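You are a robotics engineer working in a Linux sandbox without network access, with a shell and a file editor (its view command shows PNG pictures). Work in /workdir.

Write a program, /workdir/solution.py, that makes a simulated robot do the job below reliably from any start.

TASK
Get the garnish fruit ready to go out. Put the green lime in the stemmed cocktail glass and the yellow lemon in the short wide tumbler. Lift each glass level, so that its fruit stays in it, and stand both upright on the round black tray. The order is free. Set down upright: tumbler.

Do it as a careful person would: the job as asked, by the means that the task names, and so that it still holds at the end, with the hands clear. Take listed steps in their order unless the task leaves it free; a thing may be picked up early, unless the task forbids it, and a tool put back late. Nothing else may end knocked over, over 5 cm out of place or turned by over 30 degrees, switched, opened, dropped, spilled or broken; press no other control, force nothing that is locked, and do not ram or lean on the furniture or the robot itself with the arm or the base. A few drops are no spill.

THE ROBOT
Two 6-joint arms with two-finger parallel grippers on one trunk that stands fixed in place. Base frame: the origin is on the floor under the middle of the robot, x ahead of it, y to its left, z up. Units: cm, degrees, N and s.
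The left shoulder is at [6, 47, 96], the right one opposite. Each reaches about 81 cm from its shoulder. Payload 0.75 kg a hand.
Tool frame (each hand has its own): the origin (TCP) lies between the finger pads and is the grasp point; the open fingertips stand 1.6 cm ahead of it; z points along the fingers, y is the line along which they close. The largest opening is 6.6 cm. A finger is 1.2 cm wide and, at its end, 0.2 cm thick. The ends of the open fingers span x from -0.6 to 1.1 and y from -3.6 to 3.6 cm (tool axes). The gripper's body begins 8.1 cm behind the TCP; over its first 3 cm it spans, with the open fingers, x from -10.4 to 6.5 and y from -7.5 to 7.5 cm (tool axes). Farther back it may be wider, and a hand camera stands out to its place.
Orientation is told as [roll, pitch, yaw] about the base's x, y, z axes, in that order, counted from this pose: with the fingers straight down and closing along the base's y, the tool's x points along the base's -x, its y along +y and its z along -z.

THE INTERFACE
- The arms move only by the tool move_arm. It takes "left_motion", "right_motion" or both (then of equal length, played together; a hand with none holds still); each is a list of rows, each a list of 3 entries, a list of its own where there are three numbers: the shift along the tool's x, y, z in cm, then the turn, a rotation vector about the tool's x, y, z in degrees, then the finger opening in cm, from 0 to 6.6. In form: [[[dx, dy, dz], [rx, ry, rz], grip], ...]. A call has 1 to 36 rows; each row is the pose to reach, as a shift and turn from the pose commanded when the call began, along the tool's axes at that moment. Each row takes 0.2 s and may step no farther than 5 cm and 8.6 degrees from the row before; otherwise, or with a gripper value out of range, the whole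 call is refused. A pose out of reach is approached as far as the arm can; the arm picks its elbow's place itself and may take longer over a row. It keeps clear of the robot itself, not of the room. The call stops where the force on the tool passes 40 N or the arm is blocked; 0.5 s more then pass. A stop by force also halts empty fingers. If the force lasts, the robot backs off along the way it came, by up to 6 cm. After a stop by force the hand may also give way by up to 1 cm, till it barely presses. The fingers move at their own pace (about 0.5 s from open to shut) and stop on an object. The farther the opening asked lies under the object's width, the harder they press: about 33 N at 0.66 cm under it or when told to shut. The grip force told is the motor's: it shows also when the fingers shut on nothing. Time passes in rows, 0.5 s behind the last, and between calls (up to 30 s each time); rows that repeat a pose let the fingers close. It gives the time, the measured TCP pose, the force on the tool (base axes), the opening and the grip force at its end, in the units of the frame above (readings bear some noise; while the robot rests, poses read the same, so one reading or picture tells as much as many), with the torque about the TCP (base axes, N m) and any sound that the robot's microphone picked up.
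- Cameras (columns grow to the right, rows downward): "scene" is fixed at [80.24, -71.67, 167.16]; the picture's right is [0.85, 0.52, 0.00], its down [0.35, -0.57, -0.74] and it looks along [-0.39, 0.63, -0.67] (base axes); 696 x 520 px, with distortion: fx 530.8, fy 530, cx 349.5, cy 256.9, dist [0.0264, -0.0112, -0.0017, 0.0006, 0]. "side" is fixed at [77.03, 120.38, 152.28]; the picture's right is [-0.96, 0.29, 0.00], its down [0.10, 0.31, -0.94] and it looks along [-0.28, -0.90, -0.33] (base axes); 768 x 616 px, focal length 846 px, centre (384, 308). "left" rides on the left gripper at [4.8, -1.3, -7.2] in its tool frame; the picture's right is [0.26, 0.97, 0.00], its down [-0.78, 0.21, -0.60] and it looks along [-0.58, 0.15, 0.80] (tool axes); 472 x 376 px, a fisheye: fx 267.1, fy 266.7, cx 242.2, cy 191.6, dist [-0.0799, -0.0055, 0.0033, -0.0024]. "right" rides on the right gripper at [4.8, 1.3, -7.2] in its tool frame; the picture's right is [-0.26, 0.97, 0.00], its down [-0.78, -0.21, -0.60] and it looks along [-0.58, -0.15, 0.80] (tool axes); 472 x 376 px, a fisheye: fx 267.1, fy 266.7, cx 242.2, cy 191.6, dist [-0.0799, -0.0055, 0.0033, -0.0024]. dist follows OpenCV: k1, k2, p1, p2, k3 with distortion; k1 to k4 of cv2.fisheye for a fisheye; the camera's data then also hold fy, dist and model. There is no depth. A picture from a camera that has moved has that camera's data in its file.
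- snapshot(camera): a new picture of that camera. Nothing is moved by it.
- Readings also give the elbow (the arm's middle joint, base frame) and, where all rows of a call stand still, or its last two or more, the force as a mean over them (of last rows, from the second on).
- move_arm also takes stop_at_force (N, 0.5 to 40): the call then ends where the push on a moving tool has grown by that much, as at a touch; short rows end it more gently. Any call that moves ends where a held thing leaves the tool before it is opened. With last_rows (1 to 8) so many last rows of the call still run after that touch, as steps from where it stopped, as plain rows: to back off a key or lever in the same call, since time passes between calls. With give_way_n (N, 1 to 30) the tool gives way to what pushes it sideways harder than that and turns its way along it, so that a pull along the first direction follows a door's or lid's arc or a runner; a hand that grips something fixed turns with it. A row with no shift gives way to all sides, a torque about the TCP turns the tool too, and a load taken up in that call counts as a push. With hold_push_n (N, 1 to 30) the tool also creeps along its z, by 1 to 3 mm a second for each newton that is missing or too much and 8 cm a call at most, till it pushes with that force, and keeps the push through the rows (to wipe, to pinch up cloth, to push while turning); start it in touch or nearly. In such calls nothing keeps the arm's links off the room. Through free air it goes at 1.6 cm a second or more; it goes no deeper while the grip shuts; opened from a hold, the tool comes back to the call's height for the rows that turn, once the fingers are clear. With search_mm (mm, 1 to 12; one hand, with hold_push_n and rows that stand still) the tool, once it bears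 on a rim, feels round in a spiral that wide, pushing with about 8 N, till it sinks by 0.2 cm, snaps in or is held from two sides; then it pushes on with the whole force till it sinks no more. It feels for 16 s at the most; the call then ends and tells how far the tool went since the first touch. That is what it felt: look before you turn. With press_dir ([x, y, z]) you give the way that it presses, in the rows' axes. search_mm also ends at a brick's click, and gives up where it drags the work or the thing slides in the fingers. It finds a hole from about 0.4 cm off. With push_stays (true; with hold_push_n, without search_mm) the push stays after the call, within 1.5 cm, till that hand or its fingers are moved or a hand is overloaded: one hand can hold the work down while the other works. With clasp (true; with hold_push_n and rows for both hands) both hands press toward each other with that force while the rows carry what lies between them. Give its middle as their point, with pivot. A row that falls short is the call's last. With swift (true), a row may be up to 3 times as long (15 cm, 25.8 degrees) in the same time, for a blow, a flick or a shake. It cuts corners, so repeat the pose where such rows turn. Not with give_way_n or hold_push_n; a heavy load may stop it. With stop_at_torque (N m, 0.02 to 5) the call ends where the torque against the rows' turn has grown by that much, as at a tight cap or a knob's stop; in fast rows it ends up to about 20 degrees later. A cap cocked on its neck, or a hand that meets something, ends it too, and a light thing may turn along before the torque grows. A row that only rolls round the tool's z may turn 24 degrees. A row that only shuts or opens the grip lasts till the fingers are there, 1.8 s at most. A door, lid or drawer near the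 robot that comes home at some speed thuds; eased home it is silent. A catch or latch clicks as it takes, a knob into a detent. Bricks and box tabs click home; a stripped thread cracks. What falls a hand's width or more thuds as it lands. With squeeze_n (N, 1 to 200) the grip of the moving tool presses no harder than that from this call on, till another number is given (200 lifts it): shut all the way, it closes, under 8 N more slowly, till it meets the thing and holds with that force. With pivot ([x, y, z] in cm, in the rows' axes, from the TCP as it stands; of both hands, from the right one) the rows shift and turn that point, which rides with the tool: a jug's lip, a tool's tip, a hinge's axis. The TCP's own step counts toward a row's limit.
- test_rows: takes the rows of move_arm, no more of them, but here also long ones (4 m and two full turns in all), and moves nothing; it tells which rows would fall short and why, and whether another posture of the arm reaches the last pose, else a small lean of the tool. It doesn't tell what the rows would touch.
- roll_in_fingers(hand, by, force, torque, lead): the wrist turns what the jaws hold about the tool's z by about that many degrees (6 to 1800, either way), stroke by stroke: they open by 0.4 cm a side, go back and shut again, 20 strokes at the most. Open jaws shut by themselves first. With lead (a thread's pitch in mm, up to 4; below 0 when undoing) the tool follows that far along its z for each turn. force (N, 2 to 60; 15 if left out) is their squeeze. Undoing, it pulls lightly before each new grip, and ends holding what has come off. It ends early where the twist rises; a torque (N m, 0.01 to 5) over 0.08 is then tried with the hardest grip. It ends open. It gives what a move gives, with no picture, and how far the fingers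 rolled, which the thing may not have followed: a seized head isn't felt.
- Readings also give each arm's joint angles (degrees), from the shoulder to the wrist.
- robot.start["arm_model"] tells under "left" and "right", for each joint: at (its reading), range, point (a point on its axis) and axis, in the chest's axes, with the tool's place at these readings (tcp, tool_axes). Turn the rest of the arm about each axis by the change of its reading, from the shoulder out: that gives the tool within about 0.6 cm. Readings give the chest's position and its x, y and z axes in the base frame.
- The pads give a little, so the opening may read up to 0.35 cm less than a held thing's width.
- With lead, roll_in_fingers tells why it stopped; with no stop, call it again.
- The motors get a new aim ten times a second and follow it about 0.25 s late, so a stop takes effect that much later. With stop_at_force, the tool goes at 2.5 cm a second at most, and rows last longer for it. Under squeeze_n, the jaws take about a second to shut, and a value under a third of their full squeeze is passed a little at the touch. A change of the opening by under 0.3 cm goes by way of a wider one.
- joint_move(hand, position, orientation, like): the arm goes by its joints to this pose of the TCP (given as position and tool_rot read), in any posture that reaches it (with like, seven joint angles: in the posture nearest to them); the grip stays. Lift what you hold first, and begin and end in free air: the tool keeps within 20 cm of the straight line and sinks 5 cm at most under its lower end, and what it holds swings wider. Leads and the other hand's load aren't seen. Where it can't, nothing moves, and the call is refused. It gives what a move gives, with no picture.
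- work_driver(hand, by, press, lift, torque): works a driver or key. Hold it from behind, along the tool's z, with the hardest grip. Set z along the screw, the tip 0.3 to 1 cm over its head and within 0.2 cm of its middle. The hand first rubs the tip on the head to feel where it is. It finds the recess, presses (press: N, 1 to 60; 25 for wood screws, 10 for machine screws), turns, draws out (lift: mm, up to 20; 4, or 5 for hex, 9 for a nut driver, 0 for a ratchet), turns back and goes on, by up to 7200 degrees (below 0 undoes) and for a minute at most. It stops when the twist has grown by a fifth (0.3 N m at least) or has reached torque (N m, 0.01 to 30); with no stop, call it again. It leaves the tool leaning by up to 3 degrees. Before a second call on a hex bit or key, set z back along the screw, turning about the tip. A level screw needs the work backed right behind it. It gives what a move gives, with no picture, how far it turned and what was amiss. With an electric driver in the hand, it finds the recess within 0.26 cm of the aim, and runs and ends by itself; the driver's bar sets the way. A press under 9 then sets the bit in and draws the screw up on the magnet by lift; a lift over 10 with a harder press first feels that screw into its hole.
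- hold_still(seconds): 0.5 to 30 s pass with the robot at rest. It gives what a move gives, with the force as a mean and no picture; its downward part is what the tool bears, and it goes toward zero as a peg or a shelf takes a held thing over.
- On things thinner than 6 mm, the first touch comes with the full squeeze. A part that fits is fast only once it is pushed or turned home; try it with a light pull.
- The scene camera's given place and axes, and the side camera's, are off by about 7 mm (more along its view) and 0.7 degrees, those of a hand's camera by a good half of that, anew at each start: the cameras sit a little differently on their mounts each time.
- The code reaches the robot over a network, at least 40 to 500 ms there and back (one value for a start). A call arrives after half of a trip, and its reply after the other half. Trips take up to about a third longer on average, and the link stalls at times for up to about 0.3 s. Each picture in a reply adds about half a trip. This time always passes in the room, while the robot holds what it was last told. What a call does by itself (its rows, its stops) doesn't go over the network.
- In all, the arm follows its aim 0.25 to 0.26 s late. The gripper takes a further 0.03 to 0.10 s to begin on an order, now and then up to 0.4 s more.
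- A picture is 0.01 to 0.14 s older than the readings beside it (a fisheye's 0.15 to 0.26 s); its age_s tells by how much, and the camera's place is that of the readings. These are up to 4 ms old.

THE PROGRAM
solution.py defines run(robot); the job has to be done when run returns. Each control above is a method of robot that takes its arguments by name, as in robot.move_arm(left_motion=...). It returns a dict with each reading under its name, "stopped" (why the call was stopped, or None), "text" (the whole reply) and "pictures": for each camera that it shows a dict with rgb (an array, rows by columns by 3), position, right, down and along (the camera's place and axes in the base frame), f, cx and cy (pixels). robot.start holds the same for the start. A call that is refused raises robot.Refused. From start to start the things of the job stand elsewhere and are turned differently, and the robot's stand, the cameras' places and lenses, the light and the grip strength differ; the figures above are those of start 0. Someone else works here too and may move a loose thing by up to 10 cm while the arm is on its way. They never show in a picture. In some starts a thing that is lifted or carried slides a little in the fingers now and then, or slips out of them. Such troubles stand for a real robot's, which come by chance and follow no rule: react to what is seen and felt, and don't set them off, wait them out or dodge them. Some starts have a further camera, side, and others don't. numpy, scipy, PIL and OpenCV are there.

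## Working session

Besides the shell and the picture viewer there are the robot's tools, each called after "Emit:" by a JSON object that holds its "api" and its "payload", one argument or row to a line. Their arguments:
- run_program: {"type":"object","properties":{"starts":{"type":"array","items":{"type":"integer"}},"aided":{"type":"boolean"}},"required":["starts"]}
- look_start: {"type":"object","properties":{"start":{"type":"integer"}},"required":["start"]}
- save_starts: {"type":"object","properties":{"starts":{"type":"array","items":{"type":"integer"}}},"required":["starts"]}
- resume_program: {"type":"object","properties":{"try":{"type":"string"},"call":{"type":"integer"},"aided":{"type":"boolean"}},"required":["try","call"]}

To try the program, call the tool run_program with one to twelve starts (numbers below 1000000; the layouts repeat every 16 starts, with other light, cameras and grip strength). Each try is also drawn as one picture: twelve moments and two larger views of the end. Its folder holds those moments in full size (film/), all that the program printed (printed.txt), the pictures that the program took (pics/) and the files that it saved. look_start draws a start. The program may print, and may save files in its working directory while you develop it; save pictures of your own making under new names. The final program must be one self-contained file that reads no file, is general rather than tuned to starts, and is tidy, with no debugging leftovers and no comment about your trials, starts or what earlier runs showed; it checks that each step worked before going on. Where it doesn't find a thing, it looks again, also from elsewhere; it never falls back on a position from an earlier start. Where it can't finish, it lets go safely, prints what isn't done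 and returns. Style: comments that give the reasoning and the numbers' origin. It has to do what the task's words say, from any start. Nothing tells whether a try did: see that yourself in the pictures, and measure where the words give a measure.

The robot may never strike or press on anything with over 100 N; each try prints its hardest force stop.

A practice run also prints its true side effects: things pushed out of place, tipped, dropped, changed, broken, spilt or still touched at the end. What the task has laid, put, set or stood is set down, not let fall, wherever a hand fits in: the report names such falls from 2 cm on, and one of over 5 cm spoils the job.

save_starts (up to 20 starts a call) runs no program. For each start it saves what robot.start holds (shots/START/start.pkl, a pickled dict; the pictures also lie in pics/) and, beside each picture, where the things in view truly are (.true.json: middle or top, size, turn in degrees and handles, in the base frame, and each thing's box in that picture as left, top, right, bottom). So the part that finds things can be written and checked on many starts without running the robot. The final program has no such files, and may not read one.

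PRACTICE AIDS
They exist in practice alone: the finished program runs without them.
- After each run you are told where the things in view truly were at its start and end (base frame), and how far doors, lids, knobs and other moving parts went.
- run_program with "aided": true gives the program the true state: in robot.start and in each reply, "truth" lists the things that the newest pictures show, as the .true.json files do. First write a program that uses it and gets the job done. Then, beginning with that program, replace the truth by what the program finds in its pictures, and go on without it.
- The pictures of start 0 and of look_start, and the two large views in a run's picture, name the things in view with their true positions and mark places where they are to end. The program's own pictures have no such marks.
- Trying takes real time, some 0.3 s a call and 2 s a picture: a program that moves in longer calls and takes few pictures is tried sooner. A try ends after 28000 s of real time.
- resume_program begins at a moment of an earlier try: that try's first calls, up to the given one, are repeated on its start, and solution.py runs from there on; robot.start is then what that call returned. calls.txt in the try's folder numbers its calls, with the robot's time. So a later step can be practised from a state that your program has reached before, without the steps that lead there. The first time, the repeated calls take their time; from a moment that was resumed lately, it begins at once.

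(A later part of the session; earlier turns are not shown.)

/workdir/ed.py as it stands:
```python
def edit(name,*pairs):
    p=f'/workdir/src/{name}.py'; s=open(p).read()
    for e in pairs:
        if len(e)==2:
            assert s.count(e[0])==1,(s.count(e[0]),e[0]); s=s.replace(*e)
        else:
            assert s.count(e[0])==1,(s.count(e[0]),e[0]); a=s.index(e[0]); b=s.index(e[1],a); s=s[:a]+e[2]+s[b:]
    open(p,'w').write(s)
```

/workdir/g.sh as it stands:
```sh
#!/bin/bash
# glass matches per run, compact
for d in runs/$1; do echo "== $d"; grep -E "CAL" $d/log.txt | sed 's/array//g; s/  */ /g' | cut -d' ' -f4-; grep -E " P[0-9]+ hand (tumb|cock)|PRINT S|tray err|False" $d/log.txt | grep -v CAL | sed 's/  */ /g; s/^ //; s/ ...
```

Emit:
{"api": "run_program", "payload": {
  "starts": [0,2,4,5,6,8,9,10,12,13,14,15],
  "aided": true
}}

```text
start 0: the program ran to its end; ended at 346 s after 289 calls; force stops 0; side effects: cocktail glass tipped; cocktail glass was let fall 3 cm into its place; picture: runs/008_start0/film.png
truly, at the start (base frame, cm): lime middle [48.1, -21.9, 92.3], turned 10.0 degrees; cocktail glass middle [64.2, -32.6, 97.0], turned 32.0 degrees; lemon middle [53.8, 31.3, 92.8], turned -168.0 degrees; tumbler middle [66.7, 25.4, 94.6], turned 123.0 degrees; round tray middle [56.0, 0.0, 91.3], turned -90.0 degrees; plastic cup middle [50.0, 66.0, 94.4], turned -90.0 degrees; sponge middle [47.0, -66.0, 91.6]; plastic cup middle [46.0, 76.0, 94.4], turned 60.0 degrees; plastic cup middle [61.0, 66.0, 94.4], turned 10.0 degrees; plastic cup middle [57.0, 75.0, 94.4], turned -40.0 degrees
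truly, at the end (base frame, cm): lime middle [88.2, -57.2, 85.9], turned -52.0 degrees; cocktail glass middle [69.6, -35.8, 94.3], turned 60.0 degrees; lemon middle [52.4, 7.0, 94.7], turned 168.0 degrees; tumbler middle [52.4, 6.9, 95.0], turned 124.0 degrees; round tray middle [56.0, 0.0, 91.3], turned -90.0 degrees; sponge middle [47.0, -66.0, 91.6]; plastic cup middle [50.0, 66.0, 94.4], turned -90.0 degrees; plastic cup middle [46.0, 76.0, 94.4], turned 60.0 degrees; plastic cup middle [61.0, 66.0, 94.4], turned 10.0 degrees; plastic cup middle [57.0, 75.0, 94.4], turned -40.0 degrees
truly, parts that move: lane two send button slides from 0 (shut) to 2 (open) mm: -0 at the start, -0 to -0 on the way, -0 at the end; lane three send button slides from 0 (shut) to 2 (open) mm: -0 at the start, -0 to -0 on the way, -0 at the end; lane five send button slides from 0 (shut) to 2 (open) mm: -0 at the start, -0 to -0 on the way, -0 at the end; lane four send button slides from 0 (shut) to 2 (open) mm: -0 at the start, -0 to -0 on the way, -0 at the end; lane one send button slides from 0 (shut) to 2 (open) mm: -0 at the start, -0 to -0 on the way, -0 at the end; lane six send button slides from 0 (shut) to 2 (open) mm: -0 at the start, -0 to -0 on the way, -0 at the end; sugar syrup pump slides from 0 (shut) to 18 (open) mm: -0 at the start, -0 to -0 on the way, -0 at the end
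209s Setback: stopped in row 2 (right hand): the held thing left the tool; the commanded pose is now the measured one.
231s Setback: the cocktail glass is not to be seen.
251s Setback: the cocktail glass is not to be seen.
268s Setback: the cocktail glass is not to be seen.
287s Setback: the cocktail glass is not to be seen.
306s Setback: the cocktail glass is not to be seen.
325s Setback: the cocktail glass is not to be seen.
343s Setback: the cocktail glass is not to be seen.
346s Done: the tumbler with the lemon in it stands on the tray.
346s Not done: the cocktail glass with the lime in it is not on the tray.

start 2: the program ran to its end; ended at 273 s after 209 calls; force stops 0; side effects: none; picture: runs/008_start2/film.png
truly, at the start (base frame, cm): lime middle [39.9, -25.8, 92.3], turned 13.0 degrees; cocktail glass middle [51.6, -33.9, 97.0], turned -154.0 degrees; lemon middle [43.9, 25.9, 92.8], turned -106.0 degrees; tumbler middle [59.0, 30.5, 94.6], turned -67.0 degrees; round tray middle [43.4, -1.8, 91.2], turned 92.0 degrees; plastic cup middle [45.0, 66.0, 94.4], turned -90.0 degrees; sponge middle [42.0, -66.0, 91.6]; plastic cup middle [41.0, 76.0, 94.4], turned 60.0 degrees; plastic cup middle [56.0, 66.0, 94.4], turned 10.0 degrees; plastic cup middle [52.0, 75.0, 94.4], turned -40.0 degrees
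truly, at the end (base frame, cm): lime middle [39.6, -9.3, 102.0], turned 60.0 degrees; cocktail glass middle [39.3, -9.4, 97.4], turned -121.0 degrees; lemon middle [40.0, 4.9, 94.6], turned 47.0 degrees; tumbler middle [40.2, 4.7, 95.0], turned -93.0 degrees; round tray middle [43.4, -1.8, 91.2], turned 92.0 degrees; sponge middle [42.0, -66.0, 91.6]; plastic cup middle [45.0, 66.0, 94.4], turned -90.0 degrees; plastic cup middle [41.0, 76.0, 94.4], turned 60.0 degrees; plastic cup middle [56.0, 66.0, 94.4], turned 10.0 degrees; plastic cup middle [52.0, 75.0, 94.4], turned -40.0 degrees
truly, parts that move: lane two send button slides from 0 (shut) to 2 (open) mm: -0 at the start, -0 to -0 on the way, -0 at the end; lane three send button slides from 0 (shut) to 2 (open) mm: -0 at the start, -0 to -0 on the way, -0 at the end; lane five send button slides from 0 (shut) to 2 (open) mm: -0 at the start, -0 to -0 on the way, -0 at the end; lane four send button slides from 0 (shut) to 2 (open) mm: -0 at the start, -0 to -0 on the way, -0 at the end; lane one send button slides from 0 (shut) to 2 (open) mm: -0 at the start, -0 to -0 on the way, -0 at the end; lane six send button slides from 0 (shut) to 2 (open) mm: -0 at the start, -0 to -0 on the way, -0 at the end
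100s Setback: stopped in row 2 (left hand): the held thing left the tool; the commanded pose is now the measured one.
272s Done: the tumbler with the lemon in it stands on the tray.
272s Done: the cocktail glass with the lime in it stands on the tray.

start 4: the program ran to its end; ended at 240 s after 185 calls; force stops 0; side effects: none; picture: runs/008_start4/film.png
truly, at the start (base frame, cm): lime middle [38.5, -38.3, 92.3], turned 28.0 degrees; cocktail glass middle [53.7, -37.8, 97.0], turned -18.0 degrees; lemon middle [40.3, 26.5, 92.8], turned -53.0 degrees; tumbler middle [52.6, 17.2, 94.6], turned -44.0 degrees; round tray middle [46.0, -10.0, 91.3], turned -90.0 degrees; plastic cup middle [40.0, 56.0, 94.4], turned -90.0 degrees; plastic cup middle [36.0, 66.0, 94.4], turned 60.0 degrees; plastic cup middle [51.0, 56.0, 94.4], turned 10.0 degrees; plastic cup middle [47.0, 65.0, 94.4], turned -40.0 degrees; sponge middle [37.0, -76.0, 91.6]; tall glass middle [40.0, 79.0, 97.5], turned -90.0 degrees; lane five send button middle [62.9, -44.4, 90.2], slid to -0.0 (shut 0.0, open 0.2); jigger middle [60.0, 68.0, 94.4], turned -90.0 degrees; lid middle [58.0, 80.0, 112.9], turned -70.0 degrees; lane one send button middle [65.0, 48.7, 90.2], slid to -0.0 (shut 0.0, open 0.2)
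truly, at the end (base frame, cm): lime middle [40.8, -14.5, 102.0], turned 52.0 degrees; cocktail glass middle [40.9, -14.5, 97.4], turned 14.0 degrees; lemon middle [43.2, -2.9, 95.5], turned 15.0 degrees; tumbler middle [43.9, -2.7, 95.0], turned -43.0 degrees; round tray middle [46.0, -10.0, 91.3], turned -90.0 degrees; plastic cup middle [40.0, 56.0, 94.4], turned -90.0 degrees; plastic cup middle [36.0, 66.0, 94.4], turned 60.0 degrees; plastic cup middle [51.0, 56.0, 94.4], turned 10.0 degrees; plastic cup middle [47.0, 65.0, 94.4], turned -40.0 degrees; sponge middle [37.0, -76.0, 91.6]; tall glass middle [40.0, 79.0, 97.5], turned -90.0 degrees; lane five send button middle [62.9, -44.4, 90.2], slid to -0.0 (shut 0.0, open 0.2); jigger middle [60.0, 68.0, 94.4], turned -90.0 degrees; lid middle [58.0, 80.0, 112.9], turned -70.0 degrees; lane one send button middle [65.0, 48.7, 90.2], slid to -0.0 (shut 0.0, open 0.2)
truly, parts that move: lane five send button slides from 0 (shut) to 2 (open) mm: -0 at the start, -0 to -0 on the way, -0 at the end; lane one send button slides from 0 (shut) to 2 (open) mm: -0 at the start, -0 to -0 on the way, -0 at the end; lane two send button slides from 0 (shut) to 2 (open) mm: -0 at the start, -0 to -0 on the way, -0 at the end; lane three send button slides from 0 (shut) to 2 (open) mm: -0 at the start, -0 to -0 on the way, -0 at the end; lane four send button slides from 0 (shut) to 2 (open) mm: -0 at the start, -0 to -0 on the way, -0 at the end; lane six send button slides from 0 (shut) to 2 (open) mm: -0 at the start, -0 to -0 on the way, -0 at the end
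239s Done: the tumbler with the lemon in it stands on the tray.
239s Done: the cocktail glass with the lime in it stands on the tray.

start 5: the program ran to its end; ended at 340 s after 220 calls; force stops 0; side effects: none; picture: runs/008_start5/film.png
truly, at the start (base frame, cm): lime middle [46.5, -37.4, 92.3], turned 6.0 degrees; cocktail glass middle [58.0, -34.9, 97.0], turned -58.0 degrees; lemon middle [52.5, 33.9, 92.8], turned 69.0 degrees; tumbler middle [66.2, 35.1, 94.7], turned 10.0 degrees; round tray middle [51.3, 1.0, 91.2], turned -26.0 degrees; plastic cup middle [50.0, 66.0, 94.4], turned -90.0 degrees; sponge middle [47.0, -66.0, 91.6]; plastic cup middle [46.0, 76.0, 94.4], turned 60.0 degrees; plastic cup middle [61.0, 66.0, 94.4], turned 10.0 degrees; plastic cup middle [57.0, 75.0, 94.4], turned -40.0 degrees
truly, at the end (base frame, cm): lime middle [47.8, -4.8, 102.0], turned 58.0 degrees; cocktail glass middle [47.9, -4.9, 97.4], turned -22.0 degrees; lemon middle [47.6, 6.8, 95.7], turned 132.0 degrees; tumbler middle [47.6, 7.3, 95.0], turned -12.0 degrees; round tray middle [51.3, 1.0, 91.2], turned -26.0 degrees; sponge middle [47.0, -66.0, 91.6]; plastic cup middle [50.0, 66.0, 94.4], turned -90.0 degrees; plastic cup middle [46.0, 76.0, 94.4], turned 60.0 degrees; plastic cup middle [61.0, 66.0, 94.4], turned 10.0 degrees; plastic cup middle [57.0, 75.0, 94.4], turned -40.0 degrees
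truly, parts that move: lane two send button slides from 0 (shut) to 2 (open) mm: -0 at the start, -0 to -0 on the way, -0 at the end; lane three send button slides from 0 (shut) to 2 (open) mm: -0 at the start, -0 to -0 on the way, -0 at the end; lane five send button slides from 0 (shut) to 2 (open) mm: -0 at the start, -0 to -0 on the way, -0 at the end; lane four send button slides from 0 (shut) to 2 (open) mm: -0 at the start, -0 to -0 on the way, -0 at the end; lane one send button slides from 0 (shut) to 2 (open) mm: -0 at the start, -0 to -0 on the way, -0 at the end; shaker lid turns from 0 (shut) to 100 (open) degrees: 100 at the start, 100 to 100 on the way, 100 at the end; lane six send button slides from 0 (shut) to 2 (open) mm: -0 at the start, -0 to -0 on the way, -0 at the end
122s Setback: stopped in row 2 (left hand): the held thing left the tool; the commanded pose is now the measured one.
327s Done: the tumbler with the lemon in it stands on the tray.
340s Done: the cocktail glass with the lime in it stands on the tray.

start 6: the program ran to its end; ended at 336 s after 214 calls; force stops 0; side effects: none; picture: runs/008_start6/film.png
truly, at the start (base frame, cm): lime middle [34.5, -31.6, 92.3], turned 120.0 degrees; cocktail glass middle [46.6, -31.4, 97.0], turned -57.0 degrees; lemon middle [35.7, 33.5, 92.8], turned -144.0 degrees; tumbler middle [41.2, 19.5, 94.6], turned 61.0 degrees; round tray middle [41.0, -5.0, 91.3], turned -90.0 degrees; plastic cup middle [35.0, 61.0, 94.4], turned -90.0 degrees; plastic cup middle [46.0, 61.0, 94.4], turned 10.0 degrees; plastic cup middle [31.0, 71.0, 94.4], turned 60.0 degrees; plastic cup middle [42.0, 70.0, 94.4], turned -40.0 degrees; sponge middle [32.0, -71.0, 91.6];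 lane five send button middle [57.9, -39.4, 90.2], slid to -0.0 (shut 0.0, open 0.2); lane one send button middle [60.0, 53.7, 90.2], slid to -0.0 (shut 0.0, open 0.2); lane two send button middle [57.1, 30.2, 90.2], slid to -0.0 (shut 0.0, open 0.2); tall glass middle [35.0, 84.0, 97.5], turned -90.0 degrees; lane six send button middle [61.3, -62.7, 90.2], slid to -0.0 (shut 0.0, open 0.2)
truly, at the end (base frame, cm): lime middle [35.9, -11.4, 102.0], turned -124.0 degrees; cocktail glass middle [35.9, -11.4, 97.4], turned -24.0 degrees; lemon middle [38.1, 1.9, 94.7], turned 119.0 degrees; tumbler middle [38.1, 1.8, 95.0], turned 38.0 degrees; round tray middle [41.0, -5.0, 91.3], turned -90.0 degrees; plastic cup middle [35.0, 61.0, 94.4], turned -90.0 degrees; plastic cup middle [46.0, 61.0, 94.4], turned 10.0 degrees; plastic cup middle [31.0, 71.0, 94.4], turned 60.0 degrees; sponge middle [32.0, -71.0, 91.6]; plastic cup middle [42.0, 70.0, 94.4], turned -40.0 degrees; lane five send button middle [57.9, -39.4, 90.2], slid to -0.0 (shut 0.0, open 0.2); lane two send button middle [57.1, 30.2, 90.2], slid to -0.0 (shut 0.0, open 0.2); tall glass middle [35.0, 84.0, 97.5], turned -90.0 degrees; lane six send button middle [61.3, -62.7, 90.2], slid to -0.0 (shut 0.0, open 0.2)
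truly, parts that move: lane five send button slides from 0 (shut) to 2 (open) mm: -0 at the start, -0 to -0 on the way, -0 at the end; lane one send button slides from 0 (shut) to 2 (open) mm: -0 at the start, -0 to -0 on the way, -0 at the end; lane two send button slides from 0 (shut) to 2 (open) mm: -0 at the start, -0 to -0 on the way, -0 at the end; lane six send button slides from 0 (shut) to 2 (open) mm: -0 at the start, -0 to -0 on the way, -0 at the end; lane three send button slides from 0 (shut) to 2 (open) mm: -0 at the start, -0 to -0 on the way, -0 at the end; lane four send button slides from 0 (shut) to 2 (open) mm: -0 at the start, -0 to -0 on the way, -0 at the end
126s Setback: the tumbler has slipped out.
334s Done: the tumbler with the lemon in it stands on the tray.
334s Done: the cocktail glass with the lime in it stands on the tray.

start 8: the program ran to its end; ended at 264 s after 196 calls; force stops 0; side effects: none; picture: runs/008_start8/film.png
truly, at the start (base frame, cm): lime middle [39.3, -26.4, 92.3], turned 177.0 degrees; cocktail glass middle [50.1, -29.3, 97.0], turned 74.0 degrees; lemon middle [29.5, 38.3, 92.8], turned 13.0 degrees; tumbler middle [48.9, 32.5, 94.6], turned 141.0 degrees; round tray middle [37.3, 1.3, 91.2], turned -84.0 degrees; sponge middle [32.0, -61.0, 91.6]; plastic cup middle [35.0, 71.0, 94.4], turned -90.0 degrees; plastic cup middle [46.0, 71.0, 94.4], turned 10.0 degrees; lane two send button middle [57.1, 40.2, 90.2], slid to -0.0 (shut 0.0, open 0.2); plastic cup middle [31.0, 81.0, 94.4], turned 60.0 degrees; lane six send button middle [61.3, -52.7, 90.2], slid to -0.0 (shut 0.0, open 0.2); plastic cup middle [42.0, 80.0, 94.4], turned -40.0 degrees; lane five send button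 middle [57.9, -29.4, 90.2], slid to -0.0 (shut 0.0, open 0.2); lane one send button middle [60.0, 63.7, 90.2], slid to -0.0 (shut 0.0, open 0.2); coaster middle [35.0, -82.0, 91.5], turned -76.0 degrees; coaster middle [35.0, -82.0, 90.9], turned -83.0 degrees
truly, at the end (base frame, cm): lime middle [35.6, -5.9, 102.1], turned 58.0 degrees; cocktail glass middle [35.3, -6.5, 97.4], turned 104.0 degrees; lemon middle [34.6, 8.0, 95.8], turned -122.0 degrees; tumbler middle [34.2, 8.3, 95.0], turned 105.0 degrees; round tray middle [37.3, 1.3, 91.2], turned -84.0 degrees; sponge middle [32.0, -61.0, 91.6]; plastic cup middle [35.0, 71.0, 94.4], turned -90.0 degrees; plastic cup middle [46.0, 71.0, 94.4], turned 10.0 degrees; lane two send button middle [57.1, 40.2, 90.2], slid to -0.0 (shut 0.0, open 0.2); plastic cup middle [31.0, 81.0, 94.4], turned 60.0 degrees; lane six send button middle [61.3, -52.7, 90.2], slid to -0.0 (shut 0.0, open 0.2); plastic cup middle [42.0, 80.0, 94.4], turned -40.0 degrees; lane five send button middle [57.9, -29.4, 90.2], slid to -0.0 (shut 0.0, open 0.2); lane one send button middle [60.0, 63.7, 90.2], slid to -0.0 (shut 0.0, open 0.2); coaster middle [35.0, -82.0, 91.5], turned -76.0 degrees; coaster middle [35.0, -82.0, 90.9], turned -83.0 degrees
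truly, parts that move: lane two send button slides from 0 (shut) to 2 (open) mm: -0 at the start, -0 to -0 on the way, -0 at the end; lane six send button slides from 0 (shut) to 2 (open) mm: -0 at the start, -0 to -0 on the way, -0 at the end; lane five send button slides from 0 (shut) to 2 (open) mm: -0 at the start, -0 to -0 on the way, -0 at the end; lane one send button slides from 0 (shut) to 2 (open) mm: -0 at the start, -0 to -0 on the way, -0 at the end; lane three send button slides from 0 (shut) to 2 (open) mm: -0 at the start, -0 to -0 on the way, -0 at the end; lane four send button slides from 0 (shut) to 2 (open) mm: -0 at the start, -0 to -0 on the way, -0 at the end
264s Done: the tumbler with the lemon in it stands on the tray.
264s Done: the cocktail glass with the lime in it stands on the tray.

start 9: the program ran to its end; ended at 264 s after 198 calls; force stops 0; side effects: none; picture: runs/008_start9/film.png
truly, at the start (base frame, cm): lime middle [32.5, -37.8, 92.3], turned -108.0 degrees; cocktail glass middle [45.5, -34.0, 97.0], turned 162.0 degrees; lemon middle [44.8, 25.9, 92.8], turned 82.0 degrees; tumbler middle [56.7, 27.1, 94.6], turned -89.0 degrees; round tray middle [46.0, 0.0, 91.3], turned -90.0 degrees; plastic cup middle [40.0, 66.0, 94.4], turned -90.0 degrees; sponge middle [37.0, -66.0, 91.6]; plastic cup middle [51.0, 66.0, 94.4], turned 10.0 degrees; plastic cup middle [36.0, 76.0, 94.4], turned 60.0 degrees; plastic cup middle [47.0, 75.0, 94.4], turned -40.0 degrees; lane two send button middle [62.1, 35.2, 90.2], slid to -0.0 (shut 0.0, open 0.2); lane five send button middle [62.9, -34.4, 90.2], slid to -0.0 (shut 0.0, open 0.2); lane one send button middle [65.0, 58.7, 90.2], slid to -0.0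 (shut 0.0, open 0.2)
truly, at the end (base frame, cm): lime middle [43.2, -10.0, 102.1], turned 52.0 degrees; cocktail glass middle [43.0, -10.3, 97.4], turned -172.0 degrees; lemon middle [42.0, 5.5, 94.7], turned 132.0 degrees; tumbler middle [42.1, 5.7, 95.0], turned -110.0 degrees; round tray middle [46.0, 0.0, 91.3], turned -90.0 degrees; plastic cup middle [40.0, 66.0, 94.4], turned -90.0 degrees; sponge middle [37.0, -66.0, 91.6]; plastic cup middle [51.0, 66.0, 94.4], turned 10.0 degrees; plastic cup middle [36.0, 76.0, 94.4], turned 60.0 degrees; plastic cup middle [47.0, 75.0, 94.4], turned -40.0 degrees; lane two send button middle [62.1, 35.2, 90.2], slid to -0.0 (shut 0.0, open 0.2); lane five send button middle [62.9, -34.4, 90.2], slid to -0.0 (shut 0.0, open 0.2); lane one send button middle [65.0, 58.7, 90.2], slid to -0.0 (shut 0.0, open 0.2)
truly, parts that move: lane two send button slides from 0 (shut) to 2 (open) mm: -0 at the start, -0 to -0 on the way, -0 at the end; lane five send button slides from 0 (shut) to 2 (open) mm: -0 at the start, -0 to -0 on the way, -0 at the end; lane one send button slides from 0 (shut) to 2 (open) mm: -0 at the start, -0 to -0 on the way, -0 at the end; lane three send button slides from 0 (shut) to 2 (open) mm: -0 at the start, -0 to -0 on the way, -0 at the end; lane four send button slides from 0 (shut) to 2 (open) mm: -0 at the start, -0 to -0 on the way, -0 at the end; lane six send button slides from 0 (shut) to 2 (open) mm: -0 at the start, -0 to -0 on the way, -0 at the end
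255s Done: the tumbler with the lemon in it stands on the tray.
264s Done: the cocktail glass with the lime in it stands on the tray.

start 10: the program ran to its end; ended at 321 s after 183 calls; force stops 0; side effects: none; picture: runs/008_start10/film.png
truly, at the start (base frame, cm): lime middle [45.0, -27.3, 92.3], turned 132.0 degrees; cocktail glass middle [60.8, -35.6, 97.0], turned 58.0 degrees; lemon middle [44.9, 24.4, 92.8], turned 109.0 degrees; tumbler middle [61.5, 26.7, 94.6], turned -158.0 degrees; round tray middle [56.0, 0.0, 91.3], turned -90.0 degrees; sponge middle [47.0, -66.0, 91.6]; plastic cup middle [50.0, 66.0, 94.4], turned -90.0 degrees; plastic cup middle [46.0, 76.0, 94.4], turned 60.0 degrees; plastic cup middle [61.0, 66.0, 94.4], turned 10.0 degrees; plastic cup middle [57.0, 75.0, 94.4], turned -40.0 degrees
truly, at the end (base frame, cm): lime middle [53.8, -6.6, 102.2], turned 44.0 degrees; cocktail glass middle [53.2, -7.2, 97.4], turned 86.0 degrees; lemon middle [52.5, 6.5, 94.7], turned 129.0 degrees; tumbler middle [52.5, 6.4, 95.0], turned -172.0 degrees; round tray middle [56.0, 0.0, 91.3], turned -90.0 degrees; sponge middle [47.0, -66.0, 91.6]; plastic cup middle [50.0, 66.0, 94.4], turned -90.0 degrees; plastic cup middle [46.0, 76.0, 94.4], turned 60.0 degrees; plastic cup middle [61.0, 66.0, 94.4], turned 10.0 degrees; plastic cup middle [57.0, 75.0, 94.4], turned -40.0 degrees
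truly, parts that move: lane two send button slides from 0 (shut) to 2 (open) mm: -0 at the start, -0 to -0 on the way, -0 at the end; lane three send button slides from 0 (shut) to 2 (open) mm: -0 at the start, -0 to -0 on the way, -0 at the end; lane five send button slides from 0 (shut) to 2 (open) mm: -0 at the start, -0 to -0 on the way, -0 at the end; lane four send button slides from 0 (shut) to 2 (open) mm: -0 at the start, -0 to -0 on the way, -0 at the end; lane one send button slides from 0 (shut) to 2 (open) mm: -0 at the start, -0 to -0 on the way, -0 at the end; lane six send button slides from 0 (shut) to 2 (open) mm: -0 at the start, -0 to -0 on the way, -0 at the end
318s Done: the tumbler with the lemon in it stands on the tray.
318s Done: the cocktail glass with the lime in it stands on the tray.

start 12: the program ran to its end; ended at 266 s after 197 calls; force stops 0; side effects: none; picture: runs/008_start12/film.png
truly, at the start (base frame, cm): lime middle [33.3, -18.3, 92.3], turned 75.0 degrees; cocktail glass middle [49.5, -31.7, 97.0], turned 61.0 degrees; lemon middle [28.2, 39.7, 92.8], turned 66.0 degrees; tumbler middle [50.7, 31.3, 94.6], turned 142.0 degrees; round tray middle [41.0, 5.0, 91.3], turned -90.0 degrees; sponge middle [32.0, -61.0, 91.6]; plastic cup middle [35.0, 71.0, 94.4], turned -90.0 degrees; plastic cup middle [46.0, 71.0, 94.4], turned 10.0 degrees; lane two send button middle [57.1, 40.2, 90.2], slid to -0.0 (shut 0.0, open 0.2); plastic cup middle [31.0, 81.0, 94.4], turned 60.0 degrees; lane six send button middle [61.3, -52.7, 90.2], slid to -0.0 (shut 0.0, open 0.2); plastic cup middle [42.0, 80.0, 94.4], turned -40.0 degrees; lane five send button middle [57.9, -29.4, 90.2], slid to -0.0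 (shut 0.0, open 0.2); coaster middle [35.0, -82.0, 91.5], turned -76.0 degrees; lane one send button middle [60.0, 63.7, 90.2], slid to -0.0 (shut 0.0, open 0.2); coaster middle [35.0, -82.0, 90.9], turned -83.0 degrees
truly, at the end (base frame, cm): lime middle [36.9, -0.7, 102.1], turned 67.0 degrees; cocktail glass middle [36.7, -0.8, 97.4], turned 99.0 degrees; lemon middle [37.6, 11.8, 94.7], turned 126.0 degrees; tumbler middle [37.6, 11.8, 95.0], turned 122.0 degrees; round tray middle [41.0, 5.0, 91.3], turned -90.0 degrees; sponge middle [32.0, -61.0, 91.6]; plastic cup middle [35.0, 71.0, 94.4], turned -90.0 degrees; plastic cup middle [46.0, 71.0, 94.4], turned 10.0 degrees; lane two send button middle [57.1, 40.2, 90.2], slid to -0.0 (shut 0.0, open 0.2); lane six send button middle [61.3, -52.7, 90.2], slid to -0.0 (shut 0.0, open 0.2); plastic cup middle [31.0, 81.0, 94.4], turned 60.0 degrees; lane five send button middle [57.9, -29.4, 90.2], slid to -0.0 (shut 0.0, open 0.2); plastic cup middle [42.0, 80.0, 94.4], turned -40.0 degrees; coaster middle [35.0, -82.0, 91.5], turned -76.0 degrees; coaster middle [35.0, -82.0, 90.9], turned -83.0 degrees; lane one send button middle [60.0, 63.7, 90.2], slid to -0.0 (shut 0.0, open 0.2)
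truly, parts that move: lane two send button slides from 0 (shut) to 2 (open) mm: -0 at the start, -0 to -0 on the way, -0 at the end; lane six send button slides from 0 (shut) to 2 (open) mm: -0 at the start, -0 to -0 on the way, -0 at the end; lane five send button slides from 0 (shut) to 2 (open) mm: -0 at the start, -0 to -0 on the way, -0 at the end; lane one send button slides from 0 (shut) to 2 (open) mm: -0 at the start, -0 to -0 on the way, -0 at the end; lane three send button slides from 0 (shut) to 2 (open) mm: -0 at the start, -0 to -0 on the way, -0 at the end; lane four send button slides from 0 (shut) to 2 (open) mm: -0 at the start, -0 to -0 on the way, -0 at the end
254s Done: the tumbler with the lemon in it stands on the tray.
266s Done: the cocktail glass with the lime in it stands on the tray.

start 13: the program ran to its end; ended at 252 s after 192 calls; force stops 0; side effects: none; picture: runs/008_start13/film.png
truly, at the start (base frame, cm): lime middle [46.0, -23.1, 92.3], turned -29.0 degrees; cocktail glass middle [60.3, -29.2, 97.0], turned -157.0 degrees; lemon middle [45.3, 33.5, 92.8], turned -39.0 degrees; tumbler middle [60.1, 37.2, 94.6], turned -167.0 degrees; round tray middle [51.0, 5.0, 91.3], turned -90.0 degrees; sponge middle [42.0, -61.0, 91.6]; plastic cup middle [45.0, 71.0, 94.4], turned -90.0 degrees; plastic cup middle [56.0, 71.0, 94.4], turned 10.0 degrees; plastic cup middle [41.0, 81.0, 94.4], turned 60.0 degrees
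truly, at the end (base frame, cm): lime middle [47.7, -1.5, 102.2], turned -132.0 degrees; cocktail glass middle [47.1, -2.1, 97.4], turned -126.0 degrees; lemon middle [46.0, 12.2, 95.6], turned -14.0 degrees; tumbler middle [46.8, 12.1, 95.0], turned 163.0 degrees; round tray middle [51.0, 5.0, 91.3], turned -90.0 degrees; sponge middle [42.0, -61.0, 91.6]; plastic cup middle [45.0, 71.0, 94.4], turned -90.0 degrees; plastic cup middle [56.0, 71.0, 94.4], turned 10.0 degrees; plastic cup middle [41.0, 81.0, 94.4], turned 60.0 degrees; coaster middle [45.0, -82.0, 91.5], turned -76.0 degrees
truly, parts that move: lane two send button slides from 0 (shut) to 2 (open) mm: -0 at the start, -0 to -0 on the way, -0 at the end; lane three send button slides from 0 (shut) to 2 (open) mm: -0 at the start, -0 to -0 on the way, -0 at the end; lane five send button slides from 0 (shut) to 2 (open) mm: -0 at the start, -0 to -0 on the way, -0 at the end; lane four send button slides from 0 (shut) to 2 (open) mm: -0 at the start, -0 to -0 on the way, -0 at the end; lane one send button slides from 0 (shut) to 2 (open) mm: -0 at the start, -0 to -0 on the way, -0 at the end; lane six send button slides from 0 (shut) to 2 (open) mm: -0 at the start, -0 to -0 on the way, -0 at the end
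251s Done: the tumbler with the lemon in it stands on the tray.
251s Done: the cocktail glass with the lime in it stands on the tray.

start 14: the program ran to its end; ended at 256 s after 188 calls; force stops 0; side effects: none; picture: runs/008_start14/film.png
truly, at the start (base frame, cm): lime middle [37.8, -32.2, 92.3], turned 0.0 degrees; cocktail glass middle [56.0, -31.7, 97.0], turned 159.0 degrees; lemon middle [39.1, 22.8, 92.8], turned -115.0 degrees; tumbler middle [51.6, 20.8, 94.6], turned 176.0 degrees; round tray middle [46.0, -5.0, 91.3], turned -90.0 degrees; plastic cup middle [40.0, 61.0, 94.4], turned -90.0 degrees; plastic cup middle [36.0, 71.0, 94.4], turned 60.0 degrees; plastic cup middle [51.0, 61.0, 94.4], turned 10.0 degrees; sponge middle [37.0, -71.0, 91.6]; plastic cup middle [47.0, 70.0, 94.4], turned -40.0 degrees; lane five send button middle [62.9, -39.4, 90.2], slid to -0.0 (shut 0.0, open 0.2); tall glass middle [40.0, 84.0, 97.5], turned -90.0 degrees; lane one send button middle [65.0, 53.7, 90.2], slid to -0.0 (shut 0.0, open 0.2); lane two send button middle [62.1, 30.2, 90.2], slid to -0.0 (shut 0.0, open 0.2)
truly, at the end (base frame, cm): lime middle [44.1, -13.2, 102.2], turned -130.0 degrees; cocktail glass middle [43.6, -13.5, 97.4], turned -169.0 degrees; lemon middle [42.5, 3.2, 95.5], turned -38.0 degrees; tumbler middle [43.1, 3.0, 95.0], turned 164.0 degrees; round tray middle [46.0, -5.0, 91.3], turned -90.0 degrees; plastic cup middle [40.0, 61.0, 94.4], turned -90.0 degrees; plastic cup middle [36.0, 71.0, 94.4], turned 60.0 degrees; plastic cup middle [51.0, 61.0, 94.4], turned 10.0 degrees; sponge middle [37.0, -71.0, 91.6]; plastic cup middle [47.0, 70.0, 94.4], turned -40.0 degrees; lane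 five send button middle [62.9, -39.4, 90.2], slid to -0.0 (shut 0.0, open 0.2); tall glass middle [40.0, 84.0, 97.5], turned -90.0 degrees; lane one send button middle [65.0, 53.7, 90.2], slid to -0.0 (shut 0.0, open 0.2); lane two send button middle [62.1, 30.2, 90.2], slid to -0.0 (shut 0.0, open 0.2)
truly, parts that move: lane five send button slides from 0 (shut) to 2 (open) mm: -0 at the start, -0 to -0 on the way, -0 at the end; lane one send button slides from 0 (shut) to 2 (open) mm: -0 at the start, -0 to -0 on the way, -0 at the end; lane two send button slides from 0 (shut) to 2 (open) mm: -0 at the start, -0 to -0 on the way, -0 at the end; lane three send button slides from 0 (shut) to 2 (open) mm: -0 at the start, -0 to -0 on the way, -0 at the end; lane four send button slides from 0 (shut) to 2 (open) mm: -0 at the start, -0 to -0 on the way, -0 at the end; lane six send button slides from 0 (shut) to 2 (open) mm: -0 at the start, -0 to -0 on the way, -0 at the end
255s Done: the tumbler with the lemon in it stands on the tray.
255s Done: the cocktail glass with the lime in it stands on the tray.

start 15: the program ran to its end; ended at 223 s after 191 calls; force stops 0; side effects: none; picture: runs/008_start15/film.png
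truly, at the start (base frame, cm): lime middle [33.3, -28.8, 92.3], turned -10.0 degrees; cocktail glass middle [55.2, -24.6, 97.0], turned 70.0 degrees; lemon middle [37.5, 29.8, 92.8], turned 96.0 degrees; tumbler middle [53.3, 38.9, 94.6], turned -35.0 degrees; round tray middle [46.0, 5.0, 91.3], turned -90.0 degrees; sponge middle [37.0, -61.0, 91.6]; plastic cup middle [40.0, 71.0, 94.4], turned -90.0 degrees; plastic cup middle [51.0, 71.0, 94.4], turned 10.0 degrees; plastic cup middle [36.0, 81.0, 94.4], turned 60.0 degrees; lane two send button middle [62.1, 40.2, 90.2], slid to -0.0 (shut 0.0, open 0.2); plastic cup middle [47.0, 80.0, 94.4], turned -40.0 degrees; coaster middle [40.0, -82.0, 91.5], turned -76.0 degrees; coaster middle [40.0, -82.0, 90.9], turned -83.0 degrees; coaster middle [40.0, -82.0, 90.3], turned -90.0 degrees; lane six send button middle [66.3, -52.7, 90.2], slid to -0.0 (shut 0.0, open 0.2)
truly, at the end (base frame, cm): lime middle [45.4, -2.9, 102.2], turned 59.0 degrees; cocktail glass middle [45.1, -3.4, 97.5], turned 95.0 degrees; lemon middle [42.6, 12.3, 94.7], turned 151.0 degrees; tumbler middle [42.6, 12.2, 95.0], turned -69.0 degrees; round tray middle [46.0, 5.0, 91.3], turned -90.0 degrees; sponge middle [37.0, -61.0, 91.6]; plastic cup middle [40.0, 71.0, 94.4], turned -90.0 degrees; plastic cup middle [51.0, 71.0, 94.4], turned 10.0 degrees; plastic cup middle [36.0, 81.0, 94.4], turned 60.0 degrees; lane two send button middle [62.1, 40.2, 90.2], slid to -0.0 (shut 0.0, open 0.2); plastic cup middle [47.0, 80.0, 94.4], turned -40.0 degrees; coaster middle [40.0, -82.0, 91.5], turned -76.0 degrees; coaster middle [40.0, -82.0, 90.9], turned -83.0 degrees; coaster middle [40.0, -82.0, 90.3], turned -90.0 degrees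; lane six send button middle [66.3, -52.7, 90.2], slid to -0.0 (shut 0.0, open 0.2); lane five send button middle [62.9, -29.4, 90.2], slid to -0.0 (shut 0.0, open 0.2)
truly, parts that move: lane two send button slides from 0 (shut) to 2 (open) mm: -0 at the start, -0 to -0 on the way, -0 at the end; lane six send button slides from 0 (shut) to 2 (open) mm: -0 at the start, -0 to -0 on the way, -0 at the end; lane three send button slides from 0 (shut) to 2 (open) mm: -0 at the start, -0 to -0 on the way, -0 at the end; lane one send button slides from 0 (shut) to 2 (open) mm: -0 at the start, -0 to -0 on the way, -0 at the end; lane five send button slides from 0 (shut) to 2 (open) mm: -0 at the start, -0 to -0 on the way, -0 at the end; lane four send button slides from 0 (shut) to 2 (open) mm: -0 at the start, -0 to -0 on the way, -0 at the end
223s Done: the tumbler with the lemon in it stands on the tray.
223s Done: the cocktail glass with the lime in it stands on the tray.
```

```bash
cd /workdir; python ev.py '008*'
```

```text
008_start0 tilt 8 83 clear 2.0 high 4.8 1.0 | 49 insert lemo[-0.3 -0.3 -4.2] | 136 insert lime[ 1.  -0.1 -1. ] | 152 hold_at cock[ 5.5 -3.3 -3.6] | 153 hold_at lime[ 10.1 -14.   -6.5]
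008_start10 tilt 3 3 clear 1.8 1.6 high 5.0 5.5 | 50 insert lemo[-0.1 -0.2 -4.2]
008_start12 tilt 3 2 clear 1.9 1.6 high 4.7 4.9 | 55 insert lemo[-0.5  0.3 -2.6]
008_start13 tilt 3 1 clear 1.8 2.0 high 5.4 5.1 | 51 insert lemo[-1.2 -0.7 -3.8] | 138 insert lime[ 0.8  0.2 -1.4]
008_start14 tilt 2 2 clear 2.2 1.6 high 5.5 4.9 | 36 lemo slid 0.8 | 54 insert lemo[-1.   0.9 -3.8]
008_start15 tilt 3 2 clear 3.9 1.3 high 6.4 4.7 | 46 insert lemo[-0.4 -0.3 -4.2]
008_start2 tilt 3 2 clear 1.9 2.0 high 5.0 5.1 | 
008_start4 tilt 7 2 clear 1.8 1.8 high 5.0 5.0 | 52 insert lemo[-1.5 -0.3 -3.6]
008_start5 tilt 3 2 clear 1.9 1.6 high 5.1 5.1 | 41 lemo slid 0.6
008_start6 tilt 3 10 clear 1.9 0.5 high 5.5 3.5 | 46 insert lemo[-0.1 -0.3 -4.1] | 70 hold_at tumb[ 3.3  3.2 -4.2] | 202 serve lime[-1.  -1.  -0.4]
008_start8 tilt 3 2 clear 1.5 1.6 high 4.9 4.6 | 54 insert lemo[ 0.4 -0.3 -3.7]
008_start9 tilt 3 2 clear 2.0 1.6 high 5.0 5.1 | 50 insert lemo[ 0.3  0.3 -4.4]
```

```bash
cd /workdir && wc -l src/*.py && cat mk.sh && ls runs | tail -20
```

```text
   49 src/base0.py
   75 src/dev.py
   23 src/e1.py
   72 src/e2.py
   67 src/e3.py
   32 src/e4.py
   13 src/kin.py
   83 src/p1_head.py
  441 src/p2_vision.py
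  288 src/p3_hand.py
  564 src/p4_job.py
  106 src/vis0.py
 1813 total
#!/bin/bash
cd /workdir; cat src/p1_head.py src/p2_vision.py src/p3_hand.py src/p4_job.py > solution.py
[ -n "$1" ] && cat src/dev.py >> solution.py
[ -n "$2" ] && cat src/$2.py >> solution.py
python -c "import ast;ast.parse(open('solution.py').read())"; awk 'length>100{print FILENAME": "FNR}' src/p?_*.py; wc -l solution.py
005_start11
005_start13
005_start4
006_start1
007_start11
007_start3
007_start4
007_start7
008_start0
008_start10
008_start12
008_start13
008_start14
008_start15
008_start2
008_start4
008_start5
008_start6
008_start8
008_start9
```

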